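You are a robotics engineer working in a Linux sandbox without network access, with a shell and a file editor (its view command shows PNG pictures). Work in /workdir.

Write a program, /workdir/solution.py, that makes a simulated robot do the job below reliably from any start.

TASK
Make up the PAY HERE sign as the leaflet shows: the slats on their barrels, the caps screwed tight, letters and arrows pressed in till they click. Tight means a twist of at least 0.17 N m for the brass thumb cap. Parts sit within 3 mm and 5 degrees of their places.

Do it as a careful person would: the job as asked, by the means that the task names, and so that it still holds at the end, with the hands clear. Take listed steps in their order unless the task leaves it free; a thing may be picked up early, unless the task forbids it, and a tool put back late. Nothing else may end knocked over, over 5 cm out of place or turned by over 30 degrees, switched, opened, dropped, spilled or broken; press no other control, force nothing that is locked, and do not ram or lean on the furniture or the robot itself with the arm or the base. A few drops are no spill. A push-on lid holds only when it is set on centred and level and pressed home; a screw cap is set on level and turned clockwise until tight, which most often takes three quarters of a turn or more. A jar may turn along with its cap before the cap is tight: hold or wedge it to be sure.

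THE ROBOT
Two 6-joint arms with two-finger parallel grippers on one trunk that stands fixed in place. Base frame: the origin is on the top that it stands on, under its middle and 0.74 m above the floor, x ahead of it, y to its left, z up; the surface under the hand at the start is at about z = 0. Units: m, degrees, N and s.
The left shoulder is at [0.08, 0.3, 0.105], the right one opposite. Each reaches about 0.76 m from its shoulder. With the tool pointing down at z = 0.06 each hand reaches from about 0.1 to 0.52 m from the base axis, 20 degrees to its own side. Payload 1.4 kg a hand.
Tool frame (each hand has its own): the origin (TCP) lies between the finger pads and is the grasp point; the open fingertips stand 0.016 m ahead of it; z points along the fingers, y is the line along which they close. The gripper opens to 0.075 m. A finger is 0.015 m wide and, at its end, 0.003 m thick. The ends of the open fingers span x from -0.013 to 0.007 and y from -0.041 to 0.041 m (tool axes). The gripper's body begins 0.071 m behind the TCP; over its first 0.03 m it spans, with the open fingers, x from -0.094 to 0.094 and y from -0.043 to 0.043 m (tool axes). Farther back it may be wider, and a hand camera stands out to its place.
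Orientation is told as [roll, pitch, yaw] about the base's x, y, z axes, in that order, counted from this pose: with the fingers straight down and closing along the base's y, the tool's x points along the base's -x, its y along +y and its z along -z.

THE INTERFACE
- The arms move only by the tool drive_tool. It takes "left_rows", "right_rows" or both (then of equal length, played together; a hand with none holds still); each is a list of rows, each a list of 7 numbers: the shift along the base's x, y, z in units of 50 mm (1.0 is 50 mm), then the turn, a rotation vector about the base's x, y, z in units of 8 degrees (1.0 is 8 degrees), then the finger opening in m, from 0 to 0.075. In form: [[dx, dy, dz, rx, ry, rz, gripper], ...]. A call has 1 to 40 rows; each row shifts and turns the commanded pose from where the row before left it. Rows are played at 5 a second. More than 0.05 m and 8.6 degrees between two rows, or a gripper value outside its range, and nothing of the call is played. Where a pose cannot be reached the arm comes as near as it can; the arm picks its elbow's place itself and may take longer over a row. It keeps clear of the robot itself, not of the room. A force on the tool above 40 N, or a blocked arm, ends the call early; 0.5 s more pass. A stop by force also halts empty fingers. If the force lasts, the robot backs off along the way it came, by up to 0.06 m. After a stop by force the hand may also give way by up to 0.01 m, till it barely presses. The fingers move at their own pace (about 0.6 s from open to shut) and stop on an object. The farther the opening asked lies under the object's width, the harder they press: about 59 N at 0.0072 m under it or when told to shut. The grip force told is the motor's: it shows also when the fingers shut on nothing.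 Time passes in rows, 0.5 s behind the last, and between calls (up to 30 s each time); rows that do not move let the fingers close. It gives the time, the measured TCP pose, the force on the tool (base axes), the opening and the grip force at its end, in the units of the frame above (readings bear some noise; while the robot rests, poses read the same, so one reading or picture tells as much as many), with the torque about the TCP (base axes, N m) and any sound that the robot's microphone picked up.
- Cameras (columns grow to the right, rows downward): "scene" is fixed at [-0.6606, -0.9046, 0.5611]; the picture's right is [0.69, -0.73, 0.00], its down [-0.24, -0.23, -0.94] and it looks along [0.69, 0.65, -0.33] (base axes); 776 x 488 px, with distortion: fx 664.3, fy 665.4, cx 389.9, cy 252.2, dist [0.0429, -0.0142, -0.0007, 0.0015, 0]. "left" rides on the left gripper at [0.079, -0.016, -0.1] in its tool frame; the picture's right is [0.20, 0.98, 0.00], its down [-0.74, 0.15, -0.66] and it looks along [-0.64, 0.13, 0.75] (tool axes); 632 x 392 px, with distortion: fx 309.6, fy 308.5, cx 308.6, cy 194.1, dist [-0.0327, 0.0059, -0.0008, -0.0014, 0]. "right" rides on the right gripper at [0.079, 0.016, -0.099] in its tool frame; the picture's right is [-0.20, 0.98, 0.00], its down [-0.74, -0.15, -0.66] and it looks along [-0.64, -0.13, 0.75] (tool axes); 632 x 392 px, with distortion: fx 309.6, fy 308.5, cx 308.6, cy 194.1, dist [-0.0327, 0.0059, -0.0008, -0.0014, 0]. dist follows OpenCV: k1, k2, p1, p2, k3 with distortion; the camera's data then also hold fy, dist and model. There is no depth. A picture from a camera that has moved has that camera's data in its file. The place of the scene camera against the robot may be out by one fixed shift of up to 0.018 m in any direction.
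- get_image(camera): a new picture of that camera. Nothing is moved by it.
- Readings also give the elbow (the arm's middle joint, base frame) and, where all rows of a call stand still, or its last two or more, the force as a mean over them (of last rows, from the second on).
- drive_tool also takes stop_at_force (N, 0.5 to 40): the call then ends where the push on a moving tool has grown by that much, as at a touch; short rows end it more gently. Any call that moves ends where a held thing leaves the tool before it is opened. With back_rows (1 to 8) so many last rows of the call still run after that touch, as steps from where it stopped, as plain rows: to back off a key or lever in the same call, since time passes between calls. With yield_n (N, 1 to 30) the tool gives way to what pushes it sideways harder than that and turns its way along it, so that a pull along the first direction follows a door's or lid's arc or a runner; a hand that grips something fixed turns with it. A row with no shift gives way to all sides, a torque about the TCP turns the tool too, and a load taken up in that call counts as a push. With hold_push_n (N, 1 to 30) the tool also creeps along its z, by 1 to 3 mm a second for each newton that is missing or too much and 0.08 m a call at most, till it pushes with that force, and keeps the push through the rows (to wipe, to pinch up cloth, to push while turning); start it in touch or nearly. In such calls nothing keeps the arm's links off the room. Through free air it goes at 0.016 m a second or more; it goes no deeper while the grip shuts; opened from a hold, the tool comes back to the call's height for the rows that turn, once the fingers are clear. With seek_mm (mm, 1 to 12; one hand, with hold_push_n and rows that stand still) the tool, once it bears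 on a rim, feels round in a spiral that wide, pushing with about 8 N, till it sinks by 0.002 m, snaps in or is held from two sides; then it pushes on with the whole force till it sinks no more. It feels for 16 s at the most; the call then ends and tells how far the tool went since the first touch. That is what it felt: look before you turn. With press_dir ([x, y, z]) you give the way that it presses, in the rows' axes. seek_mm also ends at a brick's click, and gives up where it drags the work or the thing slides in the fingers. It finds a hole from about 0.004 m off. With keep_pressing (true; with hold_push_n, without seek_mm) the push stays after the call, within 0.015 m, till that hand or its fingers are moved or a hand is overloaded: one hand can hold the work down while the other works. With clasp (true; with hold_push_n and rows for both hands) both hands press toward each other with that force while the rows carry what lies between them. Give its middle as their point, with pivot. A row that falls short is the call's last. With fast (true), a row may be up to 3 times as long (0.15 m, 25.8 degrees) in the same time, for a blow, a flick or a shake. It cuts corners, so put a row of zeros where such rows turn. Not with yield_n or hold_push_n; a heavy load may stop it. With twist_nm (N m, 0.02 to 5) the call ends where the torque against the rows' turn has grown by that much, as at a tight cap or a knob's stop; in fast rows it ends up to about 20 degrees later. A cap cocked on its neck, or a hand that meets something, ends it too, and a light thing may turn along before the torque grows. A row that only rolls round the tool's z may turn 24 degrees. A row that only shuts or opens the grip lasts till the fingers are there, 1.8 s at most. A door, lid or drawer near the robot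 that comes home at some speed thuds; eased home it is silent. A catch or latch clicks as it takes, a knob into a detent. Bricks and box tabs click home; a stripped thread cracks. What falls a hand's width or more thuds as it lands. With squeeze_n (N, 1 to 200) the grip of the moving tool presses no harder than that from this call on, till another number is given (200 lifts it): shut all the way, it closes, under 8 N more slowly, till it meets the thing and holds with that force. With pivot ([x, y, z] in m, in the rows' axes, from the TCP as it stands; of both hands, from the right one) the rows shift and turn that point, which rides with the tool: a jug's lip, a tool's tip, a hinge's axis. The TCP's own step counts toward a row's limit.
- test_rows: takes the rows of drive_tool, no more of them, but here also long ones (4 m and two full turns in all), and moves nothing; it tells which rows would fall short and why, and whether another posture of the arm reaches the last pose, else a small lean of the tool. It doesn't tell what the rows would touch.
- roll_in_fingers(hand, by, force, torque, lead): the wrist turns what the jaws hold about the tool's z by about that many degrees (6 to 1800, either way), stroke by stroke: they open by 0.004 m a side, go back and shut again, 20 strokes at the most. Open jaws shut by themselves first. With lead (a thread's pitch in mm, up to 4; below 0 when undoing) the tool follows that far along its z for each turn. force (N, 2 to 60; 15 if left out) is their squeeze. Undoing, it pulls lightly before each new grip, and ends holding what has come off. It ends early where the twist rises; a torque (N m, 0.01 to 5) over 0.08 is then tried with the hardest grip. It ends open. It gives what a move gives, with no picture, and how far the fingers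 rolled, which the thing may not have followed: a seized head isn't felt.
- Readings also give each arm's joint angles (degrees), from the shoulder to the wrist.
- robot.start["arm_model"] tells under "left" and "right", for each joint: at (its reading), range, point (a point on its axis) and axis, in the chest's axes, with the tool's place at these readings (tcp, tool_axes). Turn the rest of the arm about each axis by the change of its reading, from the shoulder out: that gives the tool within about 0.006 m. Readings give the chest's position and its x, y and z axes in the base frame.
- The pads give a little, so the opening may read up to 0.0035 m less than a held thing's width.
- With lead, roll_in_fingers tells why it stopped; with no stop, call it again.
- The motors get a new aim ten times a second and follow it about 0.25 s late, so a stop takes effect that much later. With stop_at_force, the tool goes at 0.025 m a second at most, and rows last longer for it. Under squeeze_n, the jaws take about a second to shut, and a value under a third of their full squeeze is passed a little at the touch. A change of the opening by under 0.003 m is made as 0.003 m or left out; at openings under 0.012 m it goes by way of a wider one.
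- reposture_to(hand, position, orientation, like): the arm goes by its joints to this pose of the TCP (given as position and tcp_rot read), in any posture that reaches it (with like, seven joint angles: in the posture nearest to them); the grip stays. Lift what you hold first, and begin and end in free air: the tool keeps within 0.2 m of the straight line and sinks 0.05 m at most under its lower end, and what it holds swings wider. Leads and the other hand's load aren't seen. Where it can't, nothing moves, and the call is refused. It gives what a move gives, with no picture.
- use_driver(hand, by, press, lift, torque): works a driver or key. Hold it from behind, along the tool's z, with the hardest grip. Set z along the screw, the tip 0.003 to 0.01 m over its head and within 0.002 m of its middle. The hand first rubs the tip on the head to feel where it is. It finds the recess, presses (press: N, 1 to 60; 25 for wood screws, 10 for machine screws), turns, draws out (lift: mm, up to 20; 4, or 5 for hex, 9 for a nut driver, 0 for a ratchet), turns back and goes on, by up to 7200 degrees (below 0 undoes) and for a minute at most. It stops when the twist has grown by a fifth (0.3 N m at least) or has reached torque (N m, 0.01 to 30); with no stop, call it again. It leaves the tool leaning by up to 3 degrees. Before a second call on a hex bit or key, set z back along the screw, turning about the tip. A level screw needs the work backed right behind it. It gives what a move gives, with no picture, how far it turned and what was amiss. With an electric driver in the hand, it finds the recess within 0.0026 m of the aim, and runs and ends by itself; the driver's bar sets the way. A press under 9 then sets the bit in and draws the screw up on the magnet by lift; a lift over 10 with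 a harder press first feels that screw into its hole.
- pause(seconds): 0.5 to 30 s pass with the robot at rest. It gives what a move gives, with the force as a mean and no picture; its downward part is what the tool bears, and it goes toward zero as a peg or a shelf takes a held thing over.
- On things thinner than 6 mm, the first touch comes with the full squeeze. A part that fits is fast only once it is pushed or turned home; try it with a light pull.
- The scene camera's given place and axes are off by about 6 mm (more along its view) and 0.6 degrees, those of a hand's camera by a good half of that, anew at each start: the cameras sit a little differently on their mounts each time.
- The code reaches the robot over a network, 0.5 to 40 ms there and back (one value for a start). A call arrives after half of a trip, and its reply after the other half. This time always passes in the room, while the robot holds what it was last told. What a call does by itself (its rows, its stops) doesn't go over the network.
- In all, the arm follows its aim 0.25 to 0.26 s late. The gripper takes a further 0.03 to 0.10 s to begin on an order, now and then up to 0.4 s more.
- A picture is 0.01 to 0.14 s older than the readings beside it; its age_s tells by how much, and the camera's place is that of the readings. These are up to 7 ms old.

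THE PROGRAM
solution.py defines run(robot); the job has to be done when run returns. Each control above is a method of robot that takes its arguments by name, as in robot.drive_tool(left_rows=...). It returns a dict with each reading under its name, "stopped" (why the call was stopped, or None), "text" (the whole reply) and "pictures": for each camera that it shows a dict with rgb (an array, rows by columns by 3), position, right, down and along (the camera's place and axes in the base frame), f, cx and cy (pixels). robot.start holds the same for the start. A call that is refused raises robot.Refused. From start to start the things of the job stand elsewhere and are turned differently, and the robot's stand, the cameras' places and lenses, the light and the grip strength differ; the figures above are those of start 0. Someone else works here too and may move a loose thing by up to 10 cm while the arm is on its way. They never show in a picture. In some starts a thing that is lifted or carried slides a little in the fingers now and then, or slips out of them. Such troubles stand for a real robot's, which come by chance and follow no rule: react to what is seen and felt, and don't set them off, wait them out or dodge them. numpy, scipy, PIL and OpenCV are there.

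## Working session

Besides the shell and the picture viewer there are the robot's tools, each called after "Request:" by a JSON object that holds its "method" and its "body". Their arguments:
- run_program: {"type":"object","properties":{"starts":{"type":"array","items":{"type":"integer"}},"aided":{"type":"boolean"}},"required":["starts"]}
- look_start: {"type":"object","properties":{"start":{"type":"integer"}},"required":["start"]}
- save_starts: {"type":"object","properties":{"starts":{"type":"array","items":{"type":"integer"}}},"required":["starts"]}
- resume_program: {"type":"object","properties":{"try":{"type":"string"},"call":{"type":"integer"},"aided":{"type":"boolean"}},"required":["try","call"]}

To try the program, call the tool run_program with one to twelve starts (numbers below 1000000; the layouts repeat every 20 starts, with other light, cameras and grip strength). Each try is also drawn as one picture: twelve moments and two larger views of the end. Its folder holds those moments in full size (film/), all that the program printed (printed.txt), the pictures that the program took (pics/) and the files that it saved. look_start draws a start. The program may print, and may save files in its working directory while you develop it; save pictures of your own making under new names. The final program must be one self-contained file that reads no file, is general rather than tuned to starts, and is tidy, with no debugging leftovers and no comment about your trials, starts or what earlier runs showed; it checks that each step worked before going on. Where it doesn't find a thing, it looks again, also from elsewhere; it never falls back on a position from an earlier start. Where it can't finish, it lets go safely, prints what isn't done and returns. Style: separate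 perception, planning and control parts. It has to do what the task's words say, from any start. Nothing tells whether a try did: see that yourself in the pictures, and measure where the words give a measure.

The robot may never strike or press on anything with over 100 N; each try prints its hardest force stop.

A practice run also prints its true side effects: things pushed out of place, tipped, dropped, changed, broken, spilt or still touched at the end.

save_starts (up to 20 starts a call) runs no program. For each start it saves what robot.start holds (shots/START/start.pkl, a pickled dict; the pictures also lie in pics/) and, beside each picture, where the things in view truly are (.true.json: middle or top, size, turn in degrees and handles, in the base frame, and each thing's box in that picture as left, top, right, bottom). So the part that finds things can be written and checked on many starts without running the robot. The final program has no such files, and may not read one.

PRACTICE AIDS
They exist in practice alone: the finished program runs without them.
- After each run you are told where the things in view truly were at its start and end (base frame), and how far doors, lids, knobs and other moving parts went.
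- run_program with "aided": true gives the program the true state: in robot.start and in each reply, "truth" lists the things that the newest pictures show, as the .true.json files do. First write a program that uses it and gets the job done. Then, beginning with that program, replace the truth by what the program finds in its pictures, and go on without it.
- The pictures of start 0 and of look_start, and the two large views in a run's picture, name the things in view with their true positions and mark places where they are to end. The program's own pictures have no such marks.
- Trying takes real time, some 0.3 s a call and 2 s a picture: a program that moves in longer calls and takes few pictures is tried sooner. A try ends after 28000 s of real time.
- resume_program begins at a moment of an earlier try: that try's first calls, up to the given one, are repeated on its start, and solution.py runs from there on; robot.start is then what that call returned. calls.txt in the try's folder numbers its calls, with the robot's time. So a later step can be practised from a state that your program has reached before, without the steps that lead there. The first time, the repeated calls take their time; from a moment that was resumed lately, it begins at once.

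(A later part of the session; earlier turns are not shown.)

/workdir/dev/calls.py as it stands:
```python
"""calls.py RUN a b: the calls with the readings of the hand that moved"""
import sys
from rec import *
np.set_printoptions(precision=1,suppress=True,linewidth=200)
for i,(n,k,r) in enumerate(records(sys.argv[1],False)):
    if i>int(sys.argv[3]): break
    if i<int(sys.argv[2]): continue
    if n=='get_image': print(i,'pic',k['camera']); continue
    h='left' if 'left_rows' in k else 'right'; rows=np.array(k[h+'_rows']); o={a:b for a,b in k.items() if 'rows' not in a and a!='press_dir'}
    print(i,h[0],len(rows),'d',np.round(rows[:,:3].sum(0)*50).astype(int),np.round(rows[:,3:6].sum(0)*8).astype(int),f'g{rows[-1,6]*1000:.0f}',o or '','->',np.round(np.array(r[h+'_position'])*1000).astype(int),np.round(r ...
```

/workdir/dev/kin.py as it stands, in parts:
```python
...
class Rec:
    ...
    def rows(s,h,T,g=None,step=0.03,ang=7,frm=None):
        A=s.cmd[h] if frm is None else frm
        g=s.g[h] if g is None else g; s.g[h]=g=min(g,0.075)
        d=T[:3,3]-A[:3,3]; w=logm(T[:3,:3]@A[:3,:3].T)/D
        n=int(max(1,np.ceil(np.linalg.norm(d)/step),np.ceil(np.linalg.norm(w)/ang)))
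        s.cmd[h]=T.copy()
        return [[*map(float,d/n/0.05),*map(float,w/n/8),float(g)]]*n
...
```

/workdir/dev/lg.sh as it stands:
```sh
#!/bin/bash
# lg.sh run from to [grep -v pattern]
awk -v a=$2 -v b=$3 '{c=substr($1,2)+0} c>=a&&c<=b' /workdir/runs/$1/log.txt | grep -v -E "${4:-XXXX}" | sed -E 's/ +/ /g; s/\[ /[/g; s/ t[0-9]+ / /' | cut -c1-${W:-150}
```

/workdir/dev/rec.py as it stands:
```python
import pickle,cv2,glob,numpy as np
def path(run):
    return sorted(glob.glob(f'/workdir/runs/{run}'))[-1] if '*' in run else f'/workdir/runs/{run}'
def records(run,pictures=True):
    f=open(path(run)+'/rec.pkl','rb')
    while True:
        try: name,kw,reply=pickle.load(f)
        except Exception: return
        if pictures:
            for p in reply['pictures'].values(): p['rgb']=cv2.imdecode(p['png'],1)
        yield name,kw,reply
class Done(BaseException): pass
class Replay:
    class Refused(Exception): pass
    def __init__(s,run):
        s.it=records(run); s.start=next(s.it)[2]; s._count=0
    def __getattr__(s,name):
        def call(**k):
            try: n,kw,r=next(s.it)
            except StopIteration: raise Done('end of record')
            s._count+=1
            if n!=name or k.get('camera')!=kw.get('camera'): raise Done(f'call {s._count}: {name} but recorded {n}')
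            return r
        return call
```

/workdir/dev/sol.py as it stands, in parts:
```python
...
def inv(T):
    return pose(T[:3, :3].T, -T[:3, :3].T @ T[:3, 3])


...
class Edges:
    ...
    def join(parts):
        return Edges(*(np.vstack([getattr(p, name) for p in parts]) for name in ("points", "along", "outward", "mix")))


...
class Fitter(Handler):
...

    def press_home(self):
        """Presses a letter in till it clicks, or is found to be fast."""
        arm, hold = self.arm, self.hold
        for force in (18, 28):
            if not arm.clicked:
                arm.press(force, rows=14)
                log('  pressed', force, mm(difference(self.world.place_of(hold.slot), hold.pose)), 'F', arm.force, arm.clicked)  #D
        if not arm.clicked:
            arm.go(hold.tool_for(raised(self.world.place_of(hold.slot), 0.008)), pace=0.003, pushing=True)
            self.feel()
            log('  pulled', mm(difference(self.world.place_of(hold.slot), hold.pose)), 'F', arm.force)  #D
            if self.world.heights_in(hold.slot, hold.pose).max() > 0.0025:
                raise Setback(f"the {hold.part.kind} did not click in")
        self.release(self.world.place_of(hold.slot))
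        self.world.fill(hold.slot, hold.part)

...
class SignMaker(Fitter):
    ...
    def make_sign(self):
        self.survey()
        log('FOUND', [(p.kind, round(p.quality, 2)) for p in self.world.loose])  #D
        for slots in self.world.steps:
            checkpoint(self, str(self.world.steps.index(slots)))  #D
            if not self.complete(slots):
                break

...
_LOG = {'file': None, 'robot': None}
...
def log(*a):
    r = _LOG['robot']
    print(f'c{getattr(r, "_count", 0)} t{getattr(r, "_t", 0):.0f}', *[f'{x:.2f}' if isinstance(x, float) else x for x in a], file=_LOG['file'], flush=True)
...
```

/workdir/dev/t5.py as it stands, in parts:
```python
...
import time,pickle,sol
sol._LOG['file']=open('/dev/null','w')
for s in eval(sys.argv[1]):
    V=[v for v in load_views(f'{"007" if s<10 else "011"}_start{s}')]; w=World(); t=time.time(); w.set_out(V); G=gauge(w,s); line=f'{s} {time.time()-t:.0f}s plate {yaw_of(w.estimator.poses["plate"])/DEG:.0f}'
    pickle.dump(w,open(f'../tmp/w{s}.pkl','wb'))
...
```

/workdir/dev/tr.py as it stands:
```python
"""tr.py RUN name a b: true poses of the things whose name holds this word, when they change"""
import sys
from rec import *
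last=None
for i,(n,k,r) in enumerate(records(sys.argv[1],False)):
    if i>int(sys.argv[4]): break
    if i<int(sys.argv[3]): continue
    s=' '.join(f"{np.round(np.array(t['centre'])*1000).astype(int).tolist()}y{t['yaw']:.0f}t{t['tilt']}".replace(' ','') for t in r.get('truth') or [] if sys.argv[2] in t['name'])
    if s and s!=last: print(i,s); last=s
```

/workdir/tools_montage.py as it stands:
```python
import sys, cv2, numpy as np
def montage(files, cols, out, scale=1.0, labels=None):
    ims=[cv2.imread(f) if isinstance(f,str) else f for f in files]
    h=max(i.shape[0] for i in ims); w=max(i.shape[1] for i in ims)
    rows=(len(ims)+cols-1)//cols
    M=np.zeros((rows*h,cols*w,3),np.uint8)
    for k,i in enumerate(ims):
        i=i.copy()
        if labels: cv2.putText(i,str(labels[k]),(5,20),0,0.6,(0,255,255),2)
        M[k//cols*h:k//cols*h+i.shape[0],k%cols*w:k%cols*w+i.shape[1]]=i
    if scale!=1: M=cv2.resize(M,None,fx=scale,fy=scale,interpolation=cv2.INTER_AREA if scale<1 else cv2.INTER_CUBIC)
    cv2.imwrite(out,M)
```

View /workdir/tmp/a.png

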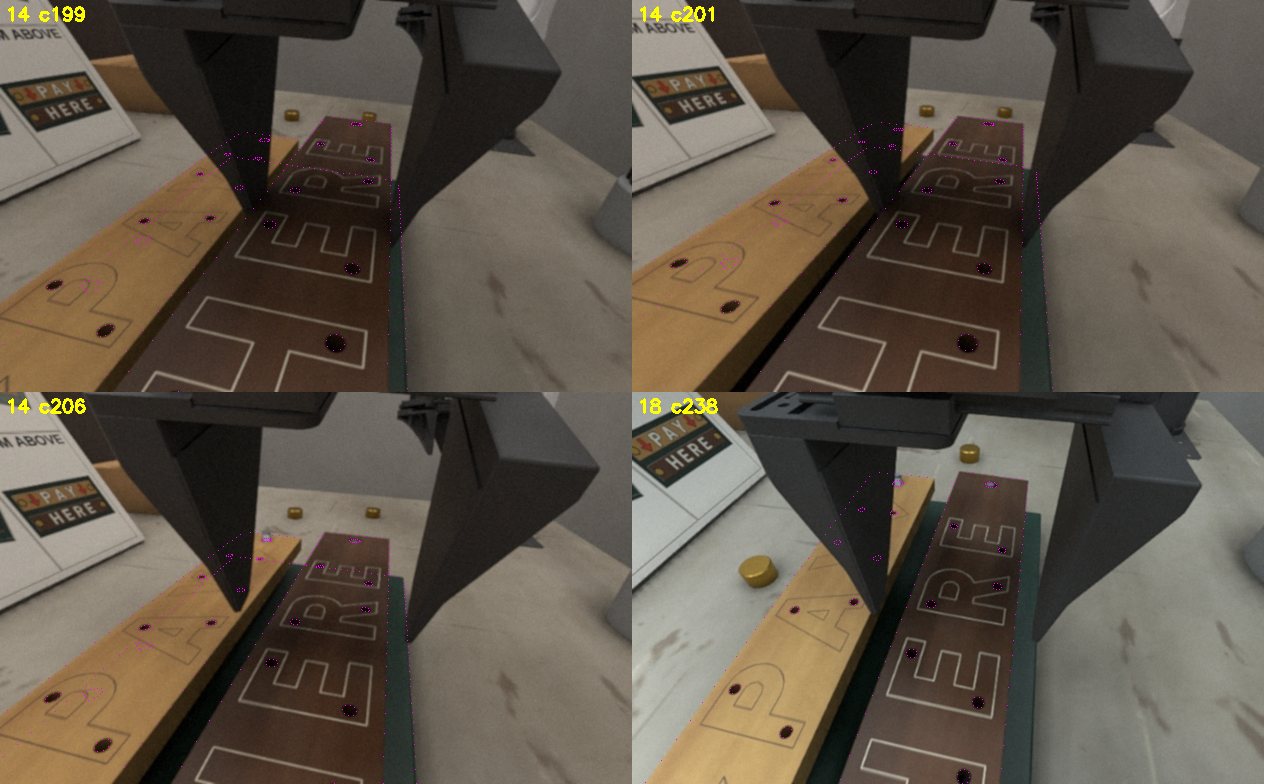

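```bash
cd /workdir/dev && cat > t22.py <<'E'
from rec import *
import sys,re
for run in sorted(glob.glob('/workdir/runs/01[24]_start*')):
    L=open(run+'/log.txt').read().splitlines(); kind=None; marks=[]
    for l in L:
        w=l.split()
        if len(w)>3 and w[2]=='PLAN': kind=w[3]
        if len(w)>3 and w[2]=='lowered' and kind in('oak','walnut'): marks.append((int(w[0][1:]),kind))
    if not marks: continue
    Z={}
    for i,(n,k,r) in enumerate(records(run.split('/')[-1],False)):
        if i>marks[-1][0]+4: break
        for c,kind in marks:
            if c-3<=i<=c+2 and n=='drive_tool':
                t=[t for t in r.get('truth') or [] if kind in t['name']]; h='left' if 'left_rows' in k else 'right'
                if t: Z.setdefault((c,kind),[]).append(f"{t[0]['centre'][2]*1000:.0f}/{r[h+'_ft_force'][2]:.0f}"+(f"t{t[0]['tilt']}" if t[0]['tilt'] else ''))
    print(run[-11:],' | '.join(f"{k[1][0]}{k[0]} "+' '.join(v) for k,v in Z.items()))
E
python3 t22.py | cut -c1-200
```

```text
/012_start0 o207 56/-1 46/-0t1 44/0 44/-1 | w258 60/-1 44/0 44/-0 44/-1
/012_start1 o217 58/-2t1 44/2t1 44/0 44/1 | w244 64/-1 52/-2 52/-0 52/-0 52/-0 | w258 52/-2 52/-0 52/0 44/2 44/2 44/0
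/012_start2 o230 60/-0t1 44/-0t1 44/0 44/0 | w257 56/-1 48/7t2 44/2 44/1
/012_start3 o220 57/-1 44/1 44/1 44/-1 | w260 59/0t1 44/2t1 44/0 44/-0
/012_start4 o220 58/-1t1 44/2t1 44/0 44/-0 | w247 55/-1t1 52/0 44/-0 44/-1
/012_start5 o211 55/-1t1 48/5t2 44/0 44/-1 | w235 58/-1 48/4t2 48/1t2 48/0t2
/012_start6 w195 57/-0 44/1 44/-0 44/-0 | o225 57/-2 44/0 44/0 44/-3
/012_start7 o235 58/-1t1 48/4t2 44/1 44/-2 | w300 57/-2 52/-0 52/0t2 52/0t2 | w314 52/-0t2 52/0t2 52/0t2 44/2 44/0 44/-1
/012_start8 o197 55/-2t1 44/1 44/1 44/-1 | w248 58/-2t1 52/6t1 52/1 52/-2 | w259 52/-0 52/0 51/0 44/2t1 44/1 44/-1
/012_start9 w263 57/-2 52/-0 44/-1 44/1 | o398 70/-3 59/-1 48/4t2 44/-1 44/-0
014_start10 o197 53/-1 44/2 44/7t1 44/0 44/-1 | w245 59/-1t1 52/4t1 52/10t2 44/1 44/-2
014_start11 o243 58/0 52/6t1 52/11t1 44/0 44/0 | w269 55/-2t2 44/1 44/11 44/2 44/-1
014_start12 o224 58/-1 44/1 44/11t1 44/0 44/-0 | w249 56/-1t1 52/11 44/13 44/0 44/-1
014_start13 o185 60/-2 52/2t1 52/9t2 44/0 44/-0 | w230 61/-2t1 46/-1t1 44/10t1 44/-0 44/-1
014_start14 o180 61/-1t1 45/0t1 44/8t2 44/0 44/0 | w203 57/-1t1 52/9t1 52/12t1 52/1 52/-1
014_start15 o210 59/-1 48/5t2 48/10t2 44/0 44/-1 | w239 58/-1 44/3 44/10 44/-1 44/-1
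014_start16 o177 57/-1t1 44/0t1 44/8t2 44/2 44/-2 | w220 58/-1 45/0t1 44/9t1 44/1 44/0
014_start17 o252 58/-1 46/0t1 44/9t1 44/0 44/0 | w281 58/-2t1 45/1t1 44/10 44/1 44/-1
014_start18 o207 58/-1t1 46/-0t1 44/9t2 44/-0 44/-1 | w235 57/-0 52/8 52/11 52/1t2 52/-1t2
014_start19 o188 53/-1 44/1t1 44/8t2 44/1 44/-1 | w229 60/-1t1 45/-1t1 44/10t1 44/-1 44/-0
```

```bash
cd /workdir/dev && W=130 ./lg.sh 014_start10 400 412 'in_fing' | head -24; echo; W=130 ./lg.sh 014_start13 382 393 'in_fing' | head -24; echo;  W=130 ./lg.sh 014_start19 930 945 'in_fing' | head -24; python3 showc.py 2 1 -2 014_start10:409 014_start13:390 014_start19:943 014_start16:819
```

```text
c404 at grasp [1.1 0.8 -1. 0.2 -0.1 -0.1] F [1.2 -0.4 0.5]
c405 gripped 23.90 of 25.00 [1.2 1.3 -1.1 0.1 -0.1 -0.1] F [-0.3 0.1 -0.7]
c407 track plate (1.0, 0.15, 33) sur 17
c407 feel cap [-0.1 -0.3 0.1 -0.1 -0.6 0. ] w 23.90
c409 track walnut (0.53, 0.31, 24) sur 20
c409 feel cap [0. -0. 0.1 0. -0.1 0. ] w 23.90
c409 SETBACK the plate is not where it was
c410 set down at [170. -140. 14.5 0. 0. -60. ]
c412 track walnut (0.93, 0.22, 37) sur 71
c412 track plate (1.0, 0.33, 81) sur 135
c412 feel cap [-0.1 -0.2 0.1 -0.3 -0.3 0. ] w 23.90

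c385 at grasp [0.8 -0.3 0.2 0.1 -0.1 0.1] F [-0.6 -0.3 -1.6]
c386 gripped 23.80 of 25.00 [1.1 -0.4 0.1 0.1 0. 0. ] F [0.1 0.5 -0.3]
c388 track oak (0.49, 0.19, 18) sur 7
c388 track walnut (0.63, 0.17, 19) sur 29
c388 track plate (1.0, 0.17, 43) sur 3
c388 feel cap [-0.4 -0.2 0.9 -0.3 -0.5 0. ] w 23.80
c390 track oak (0.6, 0.28, 27) sur 20
c390 track walnut (0.32, 0.25, 11) sur 29
c390 track plate (0.53, 0.38, 39) sur 98
c390 feel cap [0.3 0.3 -0.9 0.1 0.6 -0. ] w 23.80
c390 SETBACK the plate is not where it was
c391 set down at [150. -120. 14.5 0. 0. 30. ]
c393 track plate (0.74, 0.25, 45) sur 2
c393 feel cap [-0.2 -0.3 0.8 -0.1 -0.6 0. ] w 23.80

c931 track plate (0.8, 0.14, 24) sur 8
c931 measured H (1.0, 1.0, 0) [0.6 -0.4 -0.2 -0. 0. 0.1]
c938 at grasp [-0.2 1.4 -0.6 -0.1 0. -0.3] F [1.6 3.9 0.8]
c939 gripped 42.90 of 44.00 [-0.1 0.9 0.3 0. 0. -0.4] F [-0.7 -0.4 1.3]
c941 feel H [-0.2 -0.5 -0.7 0.7 -1. -0. ] w 42.90
c941 route right spare -1.13
c943 track oak (0.12, 0.2, 7) sur 11
c943 track walnut (0.39, 0.14, 15) sur 48
c943 track plate (0.52, 0.19, 24) sur 43
c943 feel H [-0. -0.1 0. -0.1 0.2 -0. ] w 42.90
c943 SETBACK the plate is not where it was
c944 set down at [150. 60. 20. 0. 0. 180.]
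```

View /workdir/tmp/a.png

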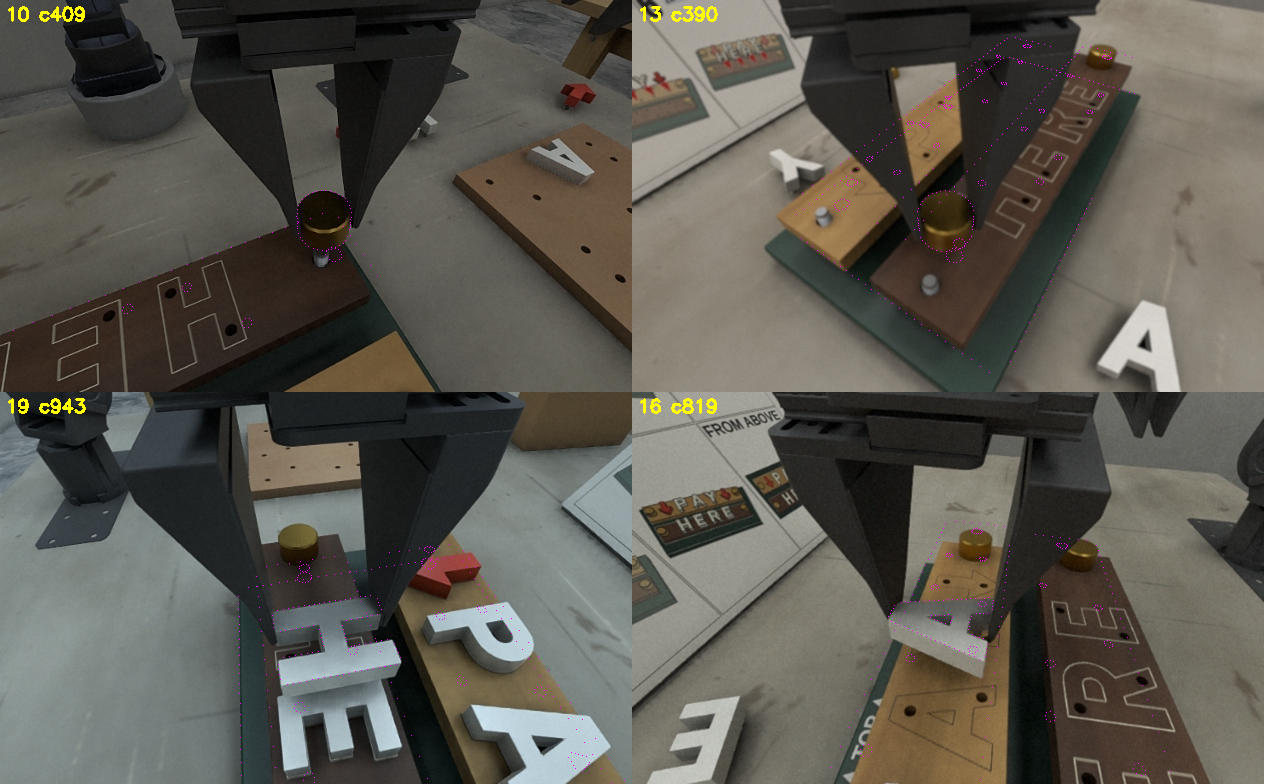

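```bash
cd /workdir/dev && python3 tr.py 014_start10 walnut 246 420 | tr '\n' ' '; echo; python3 tr.py 014_start13 walnut 232 560 | tr '\n' ' '; echo; python3 tr.py 014_start19 walnut 232 1400 | tr '\n' ' '; echo; W=110 ./lg.sh 014_start13 320 385 'in_fing|SAID|twist' | head -60
```

```text
246 [277,-50,44]y-90t0 277 [277,-51,44]y-90t0 369 [277,-52,44]y-90t0 
232 [276,-51,44]y-90t0 253 [277,-51,44]y-90t0 260 [276,-51,44]y-90t0 291 [276,-52,44]y-90t0 292 [277,-52,44]y-90t0 343 [276,-52,44]y-91t0 475 [275,-52,44]y-90t0 483 [269,-57,44]y-88t0 485 [264,-61,44]y-86t0 
232 [277,-50,44]y-90t0 510 [278,-50,44]y-90t0 525 [277,-50,44]y-90t0 585 [277,-49,44]y-90t0 609 [277,-48,44]y-90t0 686 [276,-49,44]y-90t0 737 [275,-48,44]y-90t0 822 [275,-47,44]y-90t0 850 [274,-46,44]y-90t0 894 [275,-46,44]y-90t0 905 [274,-46,44]y-90t0 
c322 track oak (1.0, 0.32, 49) sur 6
c322 track walnut (0.97, 0.25, 37) sur 8
c322 track plate (0.97, 0.37, 58) sur 17
c327 turned 235.71 height 3.74 [1.9 -0.7 4.5 -0.2 -0.4] M [-1. 8. 4.] F [0.7 -1.3 1.7]
c330 track oak (1.0, 0.3, 46) sur 6
c330 track walnut (0.97, 0.2, 29) sur 4
c330 track plate (0.97, 0.37, 58) sur 16
c333 turned 235.53 height 2.92 [0.9 0.1 3.4 0.2 -0.8] M [-11. -9. 3.] F [0.1 -0.5 2.2]
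c336 track oak (1.0, 0.29, 44) sur 11
c336 track walnut (0.96, 0.18, 26) sur 5
c336 track plate (0.97, 0.37, 58) sur 14
c338 turned 235.56 height 2.10 [0.5 0.5 2. 0.6 -0.2] M [-7. 1. 5.] F [0.9 0.7 0.1]
c341 track oak (1.0, 0.3, 46) sur 4
c341 track walnut (0.96, 0.19, 27) sur 4
c341 track plate (0.97, 0.37, 58) sur 16
c344 turned 236.08 height 1.28 [1.8 -0.3 1.7 0.5 -0.5] M [1. 2. 1.] F [0.6 -0.2 1.2]
c347 track oak (1.0, 0.3, 45) sur 7
c347 track walnut (1.0, 0.17, 26) sur 2
c347 track plate (0.97, 0.37, 58) sur 16
c352 turned 235.51 height 0.46 [2. -0.1 1.3 -0.2 -0.4] M [-2. -22. 3.] F [-0.8 0.5 2.2]
c355 track oak (1.0, 0.3, 45) sur 5
c355 track walnut (0.96, 0.18, 26) sur 3
c355 track plate (0.97, 0.37, 58) sur 13
c358 turned 147.18 height 0.00 [0.1 0.2 -0.5 -0.1 0.6] M [-4. -4. -12.] F [-2.3 0.6 0.1]
c369 track oak (1.0, 0.3, 45) sur 12
c369 track walnut (0.96, 0.18, 26) sur 10
c369 track plate (0.97, 0.37, 58) sur 18
c371 turned 1.26 height 0.00 [0.2 -0.8 0.1 0.2 0.1] M [6. -6. -10.] F [0.7 0.7 -0.3]
c376 PLAN cap [167.2 -243.2 14.6] slot 8 right cost 3.60 final tilt 0.00 w 25.00 
c378 track oak (1.0, 0.26, 50) sur 5
c378 track walnut (0.87, 0.27, 41) sur 25
c378 track plate (1.0, 0.23, 49) sur 76
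c378 measured cap (0.91, 1.0, 4) [-1.3 -0.4 0.1 -0.3 0.2 -10.9]
c380 track oak (0.47, 0.18, 16) sur 5
c380 track walnut (0.72, 0.17, 21) sur 20
c380 track plate (0.86, 0.14, 31) sur 89
c380 measured cap (0.72, 1.0, 9) [-1.3 -0.6 0.1 0.1 -0.2 -15.1]
c385 at grasp [0.8 -0.3 0.2 0.1 -0.1 0.1] F [-0.6 -0.3 -1.6]
```

```bash
cd /workdir && cp dev/sol.py tmp/sol_014.py && rm -rf tmp/src_014 && cp -r src tmp/src_014 && cat dev/tail_rec.py && cd dev && cat > snap.py <<'E'
"""snap.py NNN starts: replays the tries with the program that made them and saves what the tracker was given"""
import sys,pickle,copy,importlib.util,time
from rec import *
spec=importlib.util.spec_from_file_location('sol',f'/workdir/tmp/sol_{sys.argv[1]}.py'); sol=importlib.util.module_from_spec(spec); sys.modules['sol']=sol; spec.loader.exec_module(sol)
cv2.setNumThreads(1)
for s in eval(sys.argv[2]):
    run=f'{sys.argv[1]}_start{s}'; R=Replay(run); sol._LOG.update(file=open('/dev/null','w'),robot=R); M=sol.SignMaker(R); w=M.world; E=[]; t=time.time()
    def state(): return dict(loose=[(p.kind,p.pose,p.quality) for p in w.loose],slots=[(s.done,s.offset) for s in w.slots],astray=set(w.astray),poses=dict(w.estimator.poses))
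    take,add,setout=w.take_in,w.add,w.set_out
    def take2(v,held=()):
        E.append(('view',R._count,v.lag,v.opening,held,state(),M.hold and M.hold.part.kind)); take(v,held)
    def add2(p):
        if p.kind in sol.SLATS: E.append(('put',R._count,p.kind,sol.inv(w.estimator.poses['plate'])@p.pose))
        add(p)
    def set2(views):
        setout(views); E.append(('start',R._count,copy.deepcopy(w.estimator.__dict__),w.fixed,w.white))
    w.take_in,w.add,w.set_out=take2,add2,set2
    for name in ('screw','press_home','lower'):
        def wrap(f):
            def g(): E.append(('work',R._count)); return f()
            return g
        setattr(M,name,wrap(getattr(M,name)))
    try: M.make_sign(); end='end'
    except BaseException as e: end=repr(e)[:80]
    pickle.dump(E,open(f'/workdir/tmp/snap_{run}.pkl','wb')); print(run,R._count,end,f'{time.time()-t:.0f}s',flush=True)
E
(python3 snap.py 014 "[13,10,16,14,18]" > ../tmp/s1.txt 2>&1 &  python3 snap.py 014 "[19,15,12,11,17]" > ../tmp/s2.txt 2>&1 &) ; sleep 5; W=150 ./lg.sh 014_start13 466 535 'in_fing|track|twist' | head -50; python3 calls.py 014_start13 474 490
```

```text
import pickle as _pickle
class _Recorder:
    def __init__(self, robot):
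        self._robot, self.start, self.Refused = robot, robot.start, robot.Refused
        self._file = open('rec.pkl', 'wb'); self._count = 0; self._t = 0
        self._save('start', {}, robot.start)
    def _save(self, name, kwargs, reply):
        slim = dict(reply)
        slim['pictures'] = {c: {**{k: v for k, v in p.items() if k != 'rgb'},
                                'png': cv2.imencode('.png', np.ascontiguousarray(p['rgb']), [cv2.IMWRITE_PNG_COMPRESSION, 1])[1]}
                            for c, p in (reply.get('pictures') or {}).items()}
        _pickle.dump((name, kwargs, slim), self._file); self._file.flush()
    def __getattr__(self, name):
        def call(**kwargs):
            reply = getattr(self._robot, name)(**kwargs)
            self._count += 1; self._t = reply.get('t', getattr(self, '_t', 0))
            self._save(name, kwargs, reply)
            return reply
        return call
c466 turned 235.97 height 0.00 [-1.8 2.6 1.1 -0.1 0.9] M [-3. -3. 2.] F [-0.3 0.1 0.4]
c473 turned 236.67 height 0.00 [-0.1 5.4 0.1 0.1 1.4] M [-2. 5. 1.] F [-0.4 -1.4 1.5]
c481 turned 236.38 height 0.00 [-3.5 4.5 0.8 -0.3 1.8] M [-5. 2. -3.] F [0.3 -1.2 1.5]
c487 SETBACK something is in the way
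c489 PLAN cap [278. 60.5 63.3] slot 8 left cost 0.92 final tilt 0.00 w 25.00 
c497 SETBACK something is in the way
c499 PLAN cap [278. 60.5 63.3] slot 8 left cost 0.92 final tilt 0.00 w 25.00 
c508 SETBACK something is in the way
c510 PLAN cap [278. 60.5 63.3] slot 8 left cost 0.95 final tilt 0.00 w 25.00 
c519 SETBACK something is in the way
c521 PLAN cap [278. 60.5 63.3] slot 8 right cost 2.21 final tilt 0.00 w 25.00 
c527 SETBACK something is in the way
c529 PLAN cap [278. 60.5 63.3] slot 8 right cost 2.61 final tilt 0.00 w 25.00 
c531 measured cap (0.24, 0.89, 2) [6.4 2.2 0.2 -0. -0.1 1.6]
c531 stud tint [-8.9 -8.8 -8.6] 0.20
c531 stud tint [-9.3 -9.2 -9.2] 0.18
c531 SETBACK the cap is not where it was
c533 SEARCH {'cap'} right [80. 4. 98. 80. -35. -110.] doubt 696.63
c535 stud tint [-8.9 -8.6 -8.4] 0.28
c535 stud tint [-8.9 -8.9 -8.9] 0.27
c535 SEARCH {'cap'} right [20. 4. 98. 80. 35. 110.] doubt 480.21
474 l 1 d [0 0 0] [0 0 0] g39  -> [278  62  71] [  -1    0 -166] w38.6 gf0 F [0 0 0]  
475 l 38 d [-2  2  2] [  2  -7 236] g39  -> [278  66  71] [ 1 -1 71] w38.6 gf0 F [1 0 0]  
476 pic left
477 l 2 d [-3  0 -1] [0 0 0] g39  -> [275  67  70] [ 1 -1 71] w38.6 gf0 F [0 0 1]  
478 l 2 d [ 0 -1  1] [0 0 0] g39  -> [273  66  70] [ 1 -2 71] w38.6 gf0 F [ 1  1 -1]  
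479 l 2 d [2 0 0] [0 0 0] g39  -> [275  66  71] [ 1 -2 71] w38.6 gf0 F [1 0 0]  
480 l 1 d [0 0 0] [0 0 0] g0  -> [276  65  71] [ 1 -2 72] w23.9 gf52 F [ 1 -1  0]  
481 l 39 d [ 1 -1 -1] [  -1    8 -236] g0 {'twist_nm': 0.2} -> [280  60  73] [   0    1 -165] w23.9 gf52 F [ 0 -1  2]  
482 l 1 d [0 0 0] [0 0 0] g39  -> [280  61  73] [  -1    0 -165] w38.9 gf0 F [ 0 -1  1]  
483 l 38 d [-2  2  2] [  2  -8 236] g39  -> [290  82  72] [-1 -6 72] w38.7 gf0 F [3 3 1]  
484 pic left
485 l 3 d [-15 -16  -2] [-3  3 -1] g39  -> [263  53  72] [ 2  2 71] w38.9 gf0 F [1 0 1]  
486 l 3 d [12 14 -2] [ 3 -2  1] g39  -> [270  64  69] [ 2 -1 71] w39.0 gf0 F [-2  0  0]  
487 l 2 d [6 3 2] [ 0 -1  0] g39  -> [271  65  69] [ 2 -1 71] w39.0 gf1 F [ 0 -3 -1]  
488 l 1 d [0 0 0] [0 0 0] g39  -> [271  65  69] [ 2 -1 71] w39.0 gf0 F [ 0 -2 -1]  
489 l 7 d [-10  -3  32] [0 0 0] g39  -> [268  66 100] [ 1 -2 71] w38.9 gf0 F [ 0  0 -1]  
490 l 3 d [ 8  2 20] [  0   0 -13] g39  -> [274  67 124] [ 1 -1 58] w38.9 gf0 F [-1  1 -1]  
```

```bash
cd /workdir/dev && W=140 ./lg.sh 014_start11 640 704 'in_fing|track|hover|feel' | head -50; python3 calls.py 014_start11 672 682;  python3 tr.py 014_start11 arrow 640 704 | cut -c1-80 | head -20
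```

```text
c640 gripped 43.00 of 44.00 [0.4 -0.2 1.5 -0.1 -0.1 0.1] F [-0.2 -0.5 0.7]
c642 route left spare -0.22
c648 sunk? [0.4 -0.7 -0.6 0.3 -0.3 -0.1] [-0.6 -0.6] F [0.9 -0.2 4.3]
c649 sunk? [-0. 0.7 -6.7 0.2 0.1 -0.1] [-6.7 -6.8] F [0. -0.7 -0.5]
c650 SAID heard: snap
c650 pressed 18 [1.2 0.5 -2.3 1.3 -1.4 -0.2] F [-0.5 1.2 16.6] True
c652 PLAN arrow [263.7 587.7 23.6] slot 10 left cost 0.79 final tilt 0.00 w 12.40 
c652 route left spare -0.44
c654 measured arrow (0.98, 1.0, 15) [-0.7 0.3 -0.9 0.5 1.7 1.6]
c656 measured arrow (1.0, 1.0, 3) [-0.8 0.1 -0.3 0.4 -0.1 -0.2]
c661 at grasp [0.1 -0.1 0. 0.1 -0.1 0.3] F [0.1 -0.5 -0.1]
c662 gripped 10.90 of 12.40 [0.3 -0.4 0.8 0.2 -0. 0.4] F [-0.9 0. -0.2]
c674 sunk? [0. 0.6 -2.7 0.6 -0.1 -0.1] [-2.6 -2.9] F [2.1 -1. 1.7]
c675 sunk? [-0.2 1.4 -3.4 1. 0.1 0.4] [-3.1 -3.5] F [-2.1 -0.1 -1.1]
c676 sunk? [-0.7 1.8 -5.1 0.9 0.4 0.3] [-4.9 -5.3] F [2. -0.4 1. ]
c677 SAID heard: snap
c677 pressed 18 [-0.1 2.2 -4.7 2.5 -0. 0.2] F [3.4 -0.6 17.9] True
c679 PLAN arrow [525. 575.4 19.5] slot 14 left cost 10.07 final tilt 20.00 w 12.40 
c680 SAID heard: pop
c681 measured arrow (0.1, 1.0, 1) [1.7 -5.4 -0. 0.2 -0. -2. ]
c681 SETBACK the arrow is not where it was
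c683 SEARCH {'arrow'} left [-20. 22. 78. 83. -35. -55.] doubt 844.19
c685 SEARCH {'arrow'} left [20. 22. 78. 83. 35. 110.] doubt 724.32
c687 PLAN arrow [525.2 579.4 19.9] slot 14 left cost 14.46 STAGED tilt 0.00 w 44.00 ROUGH
c689 measured arrow (1.0, 1.0, 9) [-0.5 1.4 -0.4 -0.2 1.7 1.2]
c691 measured arrow (1.0, 1.0, 8) [0.8 1.3 1.3 0.1 0.3 0. ]
c693 SETBACK something is in the way
c695 SAID left hand out of reach, approached as far as the arm can: row 1 (row 1: joint 4 at its end (1 is at the shoulder); short by 0.005 
c695 PLAN P [486.9 683.9 19.6] slot 11 left cost 14.61 STAGED tilt 0.00 w 44.00 ROUGH
c697 measured P (0.38, 1.0, 27) [1.4 -4.1 -1.6 -0.2 1.2 -1.1]
c697 SETBACK the P is not where it was
c699 SEARCH {'P'} left [20. 22. 78. 83. 35. 110.] doubt 820.56
c701 PLAN arrow [527.4 581.2 20.7] slot 14 left cost 15.17 STAGED tilt 20.00 w 26.30 ROUGH
c703 measured arrow (0.25, 1.0, 52) [-5. 3.2 -0.9 -3.2 -0.2 10.4]
c703 SETBACK the arrow is not where it was
672 l 2 d [ 0 -1  1] [0 0 0] g0  -> [359 246  80] [-1 -2 -1] w10.9 gf52 F [2 0 1]  
673 pic left
674 l 5 d [ 0  0 -9] [0 0 0] g0  -> [360 246  74] [-1 -2 -1] w10.9 gf52 F [ 2 -1  2]  
675 l 13 d [-1  0  0] [0 0 0] g0  -> [361 246  74] [-1 -3  0] w10.9 gf52 F [-2  0 -1]  
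676 l 13 d [0 0 0] [0 0 0] g0  -> [361 246  72] [-1 -3 -1] w10.9 gf52 F [2 0 1]  
677 l 14 d [0 0 0] [0 0 0] g0 {'hold_push_n': 18} -> [361 246  65] [-1 -4 -1] w10.9 gf52 F [ 3 -1 18] snap 
678 l 1 d [0 0 0] [0 0 0] g26  -> [361 247  67] [-1 -4 -1] w26.0 gf0 F [0 0 2]  
679 l 6 d [ 0  0 35] [0 0 0] g26  -> [359 246  75] [-1 -3 -1] w26.0 gf0 F [-2  1  0]  
680 l 13 d [162 330   8] [  8 -18  45] g26  -> [522 577  86] [ -2 -23  45] w26.0 gf0 F [-4 -4 -1] pop 
681 pic left
682 l 1 d [0 0 0] [0 0 0] g38  -> [516 573  71] [ -1 -20  44] w37.9 gf0 F [-1 -1 -2]  
640 [532,576,10]y-44t0 [270,586,14]y-90t0
663 [532,576,10]y-44t0 [269,585,30]y-90t1
665 [532,576,10]y-44t0 [347,246,79]y-90t0
667 [532,576,10]y-44t0 [350,247,67]y-90t0
668 [532,576,10]y-44t0 [349,248,65]y-90t0
674 [532,576,10]y-44t0 [349,248,60]y-90t0
675 [532,576,10]y-44t0 [350,247,59]y-89t1
676 [532,576,10]y-44t0 [351,248,57]y-90t1
677 [532,576,10]y-44t0 [351,248,52]y-90t1
678 [532,576,10]y-44t0 [351,248,52]y-90t0
680 [532,576,10]y-44t0 [352,249,53]y-90t0
692 [532,576,11]y-44t3 [352,249,53]y-90t0
693 [533,576,11]y-44t4 [352,249,53]y-90t0
694 [533,576,11]y-44t3 [352,249,53]y-90t0
695 [533,577,10]y-44t0 [352,249,53]y-90t0
696 [529,582,9]y-42t27 [352,249,53]y-90t0
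```

```bash
cd /workdir/dev && cat > t23.py <<'E'
from rec import *
for run in ['012_start9','014_start12','014_start11','014_start15']:
    left=0; line=''
    for i,(n,k,r) in enumerate(records(run,False)):
        if n!='drive_tool': continue
        h='left' if 'left_rows' in k else 'right'; rows=np.array(k[h+'_rows'])
        if 'hold_push_n' in k:
            if left<3 and line: print(line); line=''
            left=4; line+=f'{run[-2:]} c{i} P{k["hold_push_n"]}'
        if left:
            left-=1; line+=f" [{rows[:,2].sum()*50:+.0f} g{rows[-1,6]*1000:.0f} z{r[h+'_position'][2]*1000:.0f} F{r[h+'_ft_force'][2]:.0f}{' '+r['heard'] if r.get('heard') else ''}]"
    print(line)
E
python3 t23.py | cut -c1-190; cat ../tmp/s1.txt ../tmp/s2.txt
```

```text
t9 c968 P18 [+0 g0 z68 F17 snap] [+0 g58 z67 F17] [+35 g58 z78 F0] [-5 g58 z71 F-0]
t9 c991 P18 [+0 g0 z65 F19 snap] [+0 g58 z65 F18] [+35 g58 z77 F-1] [+3 g26 z82 F1]
t9 c1017 P18 [+0 g0 z65 F18 snap] [+0 g26 z65 F19] [+35 g26 z78 F0] [-2 g58 z75 F-1]
t9 c1047 P18 [+0 g0 z68 F16 snap] [+0 g58 z69 F1] [+35 g58 z74 F-0] [+3 g58 z81 F-1]
t9 c1072 P18 [+0 g0 z70 F18 snap] [+0 g58 z68 F15] [+35 g58 z83 F-0] [-8 g58 z76 F-1]
t9 c1106 P18 [+0 g0 z69 F20 snap] [+0 g58 z69 F0] [+35 g58 z84 F-1] [-6 g58 z78 F0]
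t9 c1132 P18 [+0 g0 z69 F18 snap] [+0 g58 z70 F1] [+35 g58 z84 F1] [-5 g58 z81 F-1]
t9 c1168 P18 [+0 g0 z72 F18 snap] [+0 g58 z72 F0] [+35 g58 z84 F-1] [-4 g47 z83 F-0]
t9 c1190 P18 [+0 g0 z71 F16]t9 c1191 P28 [+0 g0 z69 F28] [+11 g0 z69 F21 snap] [+0 g47 z67 F18] [+22 g47 z69 F8]
12 c74 P12 [+0 g0 z70 F13] [+0 g34 z72 F-0] [+45 g34 z85 F-0] [-11 g34 z77 F-1]
12 c109 P12 [+0 g0 z70 F11] [+0 g34 z45 F1] [+45 g34 z81 F-1] [-8 g34 z77 F-0]
12 c224 P12 [+0 g0 z58 F11] [+0 g70 z46 F0] [+35 g70 z77 F-0] [-3 g70 z78 F-2]
12 c249 P12 [+0 g0 z59 F13] [+0 g70 z51 F0] [+35 g70 z82 F-1] [+23 g70 z106 F-2]
12 c671 P18 [+0 g0 z68 F18 snap] [+0 g58 z68 F16] [+35 g58 z79 F-0] [+5 g26 z83 F-1]
12 c696 P18 [+0 g0 z66 F18 snap] [+0 g26 z65 F15] [+35 g26 z79 F0] [+1 g46 z78 F-0]
12 c722 P18 [+0 g0 z67 F18 snap] [+0 g46 z66 F16] [+35 g46 z80 F-0] [+2 g24 z78 F1]
12 c766 P18 [+0 g0 z75 F16]12 c767 P28 [+0 g0 z73 F27] [+7 g0 z74 F22] [+39 g0 z76 F3] [-25 g0 z46 F0]
12 c799 P18 [+0 g0 z69 F17 snap] [+0 g58 z69 F14] [+35 g58 z81 F-1] [+3 g58 z82 F-0]
12 c877 P18 [+0 g0 z70 F19 snap] [+0 g58 z67 F16] [+35 g58 z82 F-1] [+1 g47 z84 F0]
12 c899 P18 [+0 g0 z67 F19 snap] [+0 g47 z66 F18] [+35 g47 z83 F-1] [+3 g58 z86 F0]
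12 c922 P18 [+0 g0 z72 F18 snap] [+0 g58 z70 F-0] [+35 g58 z101 F0] [-18 g40 z86 F0]
12 c945 P18 [+0 g0 z66 F19]12 c946 P28 [+0 g0 z63 F28] [+15 g0 z66 F17] [+0 g40 z66 F16] [+24 g40 z74 F0]
12 c978 P18 [+0 g0 z69 F18]12 c979 P28 [+0 g0 z66 F28] [+14 g0 z69 F18] [+0 g40 z69 F16] [+25 g40 z72 F-0]
11 c84 P12 [+0 g0 z72 F13] [+0 g34 z50 F1] [+45 g34 z88 F-0] [-10 g34 z81 F-1]
11 c243 P12 [+0 g0 z63 F11] [+0 g70 z64 F0] [+35 g70 z79 F0] [-6 g70 z78 F-0]
11 c269 P12 [+0 g0 z65 F11] [+0 g70 z58 F2] [+35 g70 z87 F-1] [-12 g39 z76 F0]
11 c631 P18 [+0 g0 z67 F15 snap] [+0 g58 z66 F15] [+35 g58 z74 F-0] [-1 g58 z73 F0]
11 c650 P18 [+0 g0 z69 F17 snap] [+0 g58 z71 F1] [+35 g58 z75 F-0] [+7 g26 z83 F0]
11 c677 P18 [+0 g0 z65 F18 snap] [+0 g26 z67 F2] [+35 g26 z75 F0] [+8 g26 z86 F-1 pop]
11 c838 P18 [+0 g0 z67 F18 snap] [+0 g58 z68 F0] [+35 g58 z74 F-0] [+117 g10 z192 F0 pop]
15 c74 P12 [+0 g0 z44 F3] [+0 g34 z43 F-1] [+45 g34 z83 F-1] [-8 g34 z80 F-1]
15 c210 P12 [+0 g0 z62 F10] [+0 g70 z62 F0] [+35 g70 z82 F-1] [-12 g70 z74 F1]
15 c239 P12 [+0 g0 z58 F10] [+0 g70 z58 F-1] [+35 g70 z81 F-1] [-9 g39 z72 F-0]
15 c694 P18 [+0 g0 z67 F18 snap] [+0 g26 z68 F1] [+35 g26 z78 F-0] [+2 g58 z82 F-0]
15 c718 P18 [+0 g0 z67 F18 snap] [+0 g58 z68 F-0] [+35 g58 z78 F-0] [+3 g58 z83 F-1]
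15 c762 P18 [+0 g0 z68 F18 snap] [+0 g58 z69 F0] [+35 g58 z80 F-0] [-7 g38 z77 F0]
15 c808 P18 [+0 g0 z65 F17 snap] [+0 g26 z65 F15] [+35 g26 z73 F-0] [-3 g49 z72 F-1]
15 c935 P18 [+0 g0 z65 F18 snap] [+0 g58 z66 F0] [+35 g58 z77 F-1] [+0 g58 z79 F0]
15 c1024 P18 [+0 g0 z69 F18 snap] [+0 g58 z70 F0] [+35 g58 z86 F-0] [+92 g10 z179 F-0]
15 c1046 P18 [+0 g0 z71 F19 snap] [+0 g58 z72 F1] [+35 g58 z86 F-2] [-9 g58 z79 F-1]
15 c1087 P18 [+0 g0 z69 F18 snap] [+0 g58 z70 F0] [+35 g58 z86 F-0] [+106 g10 z192 F-0]
014_start13 52 TypeError('unsupported format string passed to function.__format__') 3s
014_start10 52 TypeError('unsupported format string passed to function.__format__') 3s
014_start16 52 TypeError('unsupported format string passed to function.__format__') 3s
014_start14 52 TypeError('unsupported format string passed to function.__format__') 3s
014_start18 52 TypeError('unsupported format string passed to function.__format__') 2s
014_start19 52 TypeError('unsupported format string passed to function.__format__') 3s
014_start15 52 TypeError('unsupported format string passed to function.__format__') 3s
014_start12 52 TypeError('unsupported format string passed to function.__format__') 3s
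014_start11 52 TypeError('unsupported format string passed to function.__format__') 3s
014_start17 52 TypeError('unsupported format string passed to function.__format__') 3s
```

```bash
cd /workdir/dev && sed -i 's/s.start=next(s.it)\[2\]; s._count=0/s.start=next(s.it)[2]; s._count=0; s._t=0/' rec.py && (python3 snap.py 014 "[13,10,16,14,18]" > ../tmp/s1.txt 2>&1 &  python3 snap.py 014 "[19,15,12,11,17]" > ../tmp/s2.txt 2>&1 &) ; for r in 012_start9 014_start1{0,1,2,5,6,7,9}; do awk -v r=$r '/PLAN/{k=$4; n=split($0,a,"tilt"); t=a[2]} /pressed/{s=$0; sub(/.*pressed/,"",s); gsub(/ +/," ",s); print substr(r,10), $1, k, t, s}' ../runs/$r/log.txt; done | sed -E 's/\.00//g; s/ +/ /g; s/\[ /[/g' | grep -A1 -B0 False | grep -v '^--' | cut -c1-130; python3 - <<'E'
from rec import *
import collections
C=collections.Counter()
for s in (10,12,15,19):
    for i,(n,k,r) in enumerate(records(f'014_start{s}',False)):
        if r.get('heard'): C[n,r['heard']]+=1
print(C)
E
```

```text
9 c1190 H -12 w 32.60 18 [-0.8 -0.1 -0.7 -0.8 0.2 0.1] F [7.7 0.2 16.2] False
9 c1191 H -12 w 32.60 28 [-0.9 -1.2 -2.5 -1.6 0.2 0.1] F [14.1 -1.4 28.4] False
10 c614 arrow 0 w 12.40 18 [0.9 0.1 -3.4 1.5 -1.9 0.2] F [4. -0.5 15.6] True
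10 c641 P 0 w 44 18 [-1.7 1.1 -1.5 2.5 -1.6 -0.1] F [0.1 0. 15.3] False
10 c642 P 0 w 44 28 [-2. 0.7 -3.8 3.5 -2.3 -0.3] F [-2. -1.7 26.3] False
10 c766 arrow 0 w 44 18 [6.5 0.1 -41. 0.6 -0.8 -0.2] F [1. 0. 14.8] False
10 c767 arrow 0 w 44 28 [7.3 0.4 -42.1 1.5 -0.7 -0.4] F [-1.8 0.2 26.9] False
11 c631 Y 0 w 44 18 [-0.8 1.7 -2.2 1.9 0.2 -0. ] F [1.9 -2.7 15.4] True
12 c766 arrow 0 w 12.40 18 [0.6 -0.8 2.9 1.2 -1.1 -0.2] F [3.4 0.9 16.5] False
12 c767 arrow 0 w 12.40 28 [0.1 -2. 0.3 1.9 -2.4 -0.2] F [0.9 2.6 27.3] False
12 c799 arrow 0 w 44 18 [0.8 0.1 -2.3 1. -1. 0. ] F [-0.6 -2.5 16.8] True
12 c945 E 0 w 25.80 18 [1.3 2. -3.1 1.5 -0.5 -0.1] F [1.7 1.1 18.6] False
12 c946 E 0 w 25.80 28 [0.6 -0.2 -6.7 1.2 -0.6 -0.3] F [1.5 1.8 27.7] False
12 c978 E 10 w 25.80 18 [1.4 3.1 -2. 1.6 -1. -0.4] F [-0.3 -0.2 18.1] False
12 c979 E 10 w 25.80 28 [0.3 1.9 -5.7 1.9 -1.3 -0.6] F [-3.1 2.4 28.1] False
15 c694 arrow 0 w 12.40 18 [-0.5 1.3 -2.1 1.5 0.4 0.2] F [2.9 -0.6 17.8] True
16 c799 P 10 w 44 18 [-0.9 0.9 0.1 2.4 -1.9 0.2] F [0.3 0.3 16. ] False
16 c800 P 10 w 44 28 [-0.8 0.8 -0.7 3.5 -3.2 0.2] F [-3.3 3.2 26.1] False
16 c898 A 10 w 44 18 [0.2 0.1 -0.9 2.6 1.7 -0.3] F [-1.2 -0.5 15.5] False
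16 c899 A 10 w 44 28 [0.3 -0.1 -3.5 3.6 2.8 -0. ] F [-2.3 -3.7 26.2] True
19 c603 P 10 w 44 18 [-0. -0.1 0.3 2.1 -2.3 -0. ] F [-0.4 -1.1 16.4] False
19 c604 P 10 w 44 28 [-0.3 -0.5 -0.2 3.1 -3.3 0. ] F [-2.2 1.7 26.9] False
19 c706 A 0 w 44 18 [2.2 0. -0.6 2.1 1. 0. ] F [-1.4 1.5 14.5] False
19 c707 A 0 w 44 28 [2. -0.2 -3.3 3.2 1.7 0.3] F [-2.5 0.4 26.4] False
19 c734 Y 20 w 44 18 [1.2 -0.4 -1.5 1.5 -2.9 0.2] F [1.1 0.4 16.2] True
19 c790 arrow 0 w 12.40 18 [1. -1. 3.2 1. 1.2 0.5] F [4.2 1. 16.3] False
19 c791 arrow 0 w 12.40 28 [0.9 -1.2 -0. 2.1 1.9 0.5] F [0.4 -1.2 26.8] False
19 c822 E 0 w 44 18 [0.5 0.1 -0.8 1.7 -2.4 -0.2] F [-0.4 -2.4 16.5] False
19 c823 E 0 w 44 28 [-0.7 -0.9 -3.1 2.5 -3.2 -0.3] F [-0.9 -1.2 27.4] False
19 c847 R 10 w 44 18 [1. -0.5 -1.1 1.2 -2.4 0. ] F [0. 0. 16.2] True
Counter({('drive_tool', 'snap'): 24})
```

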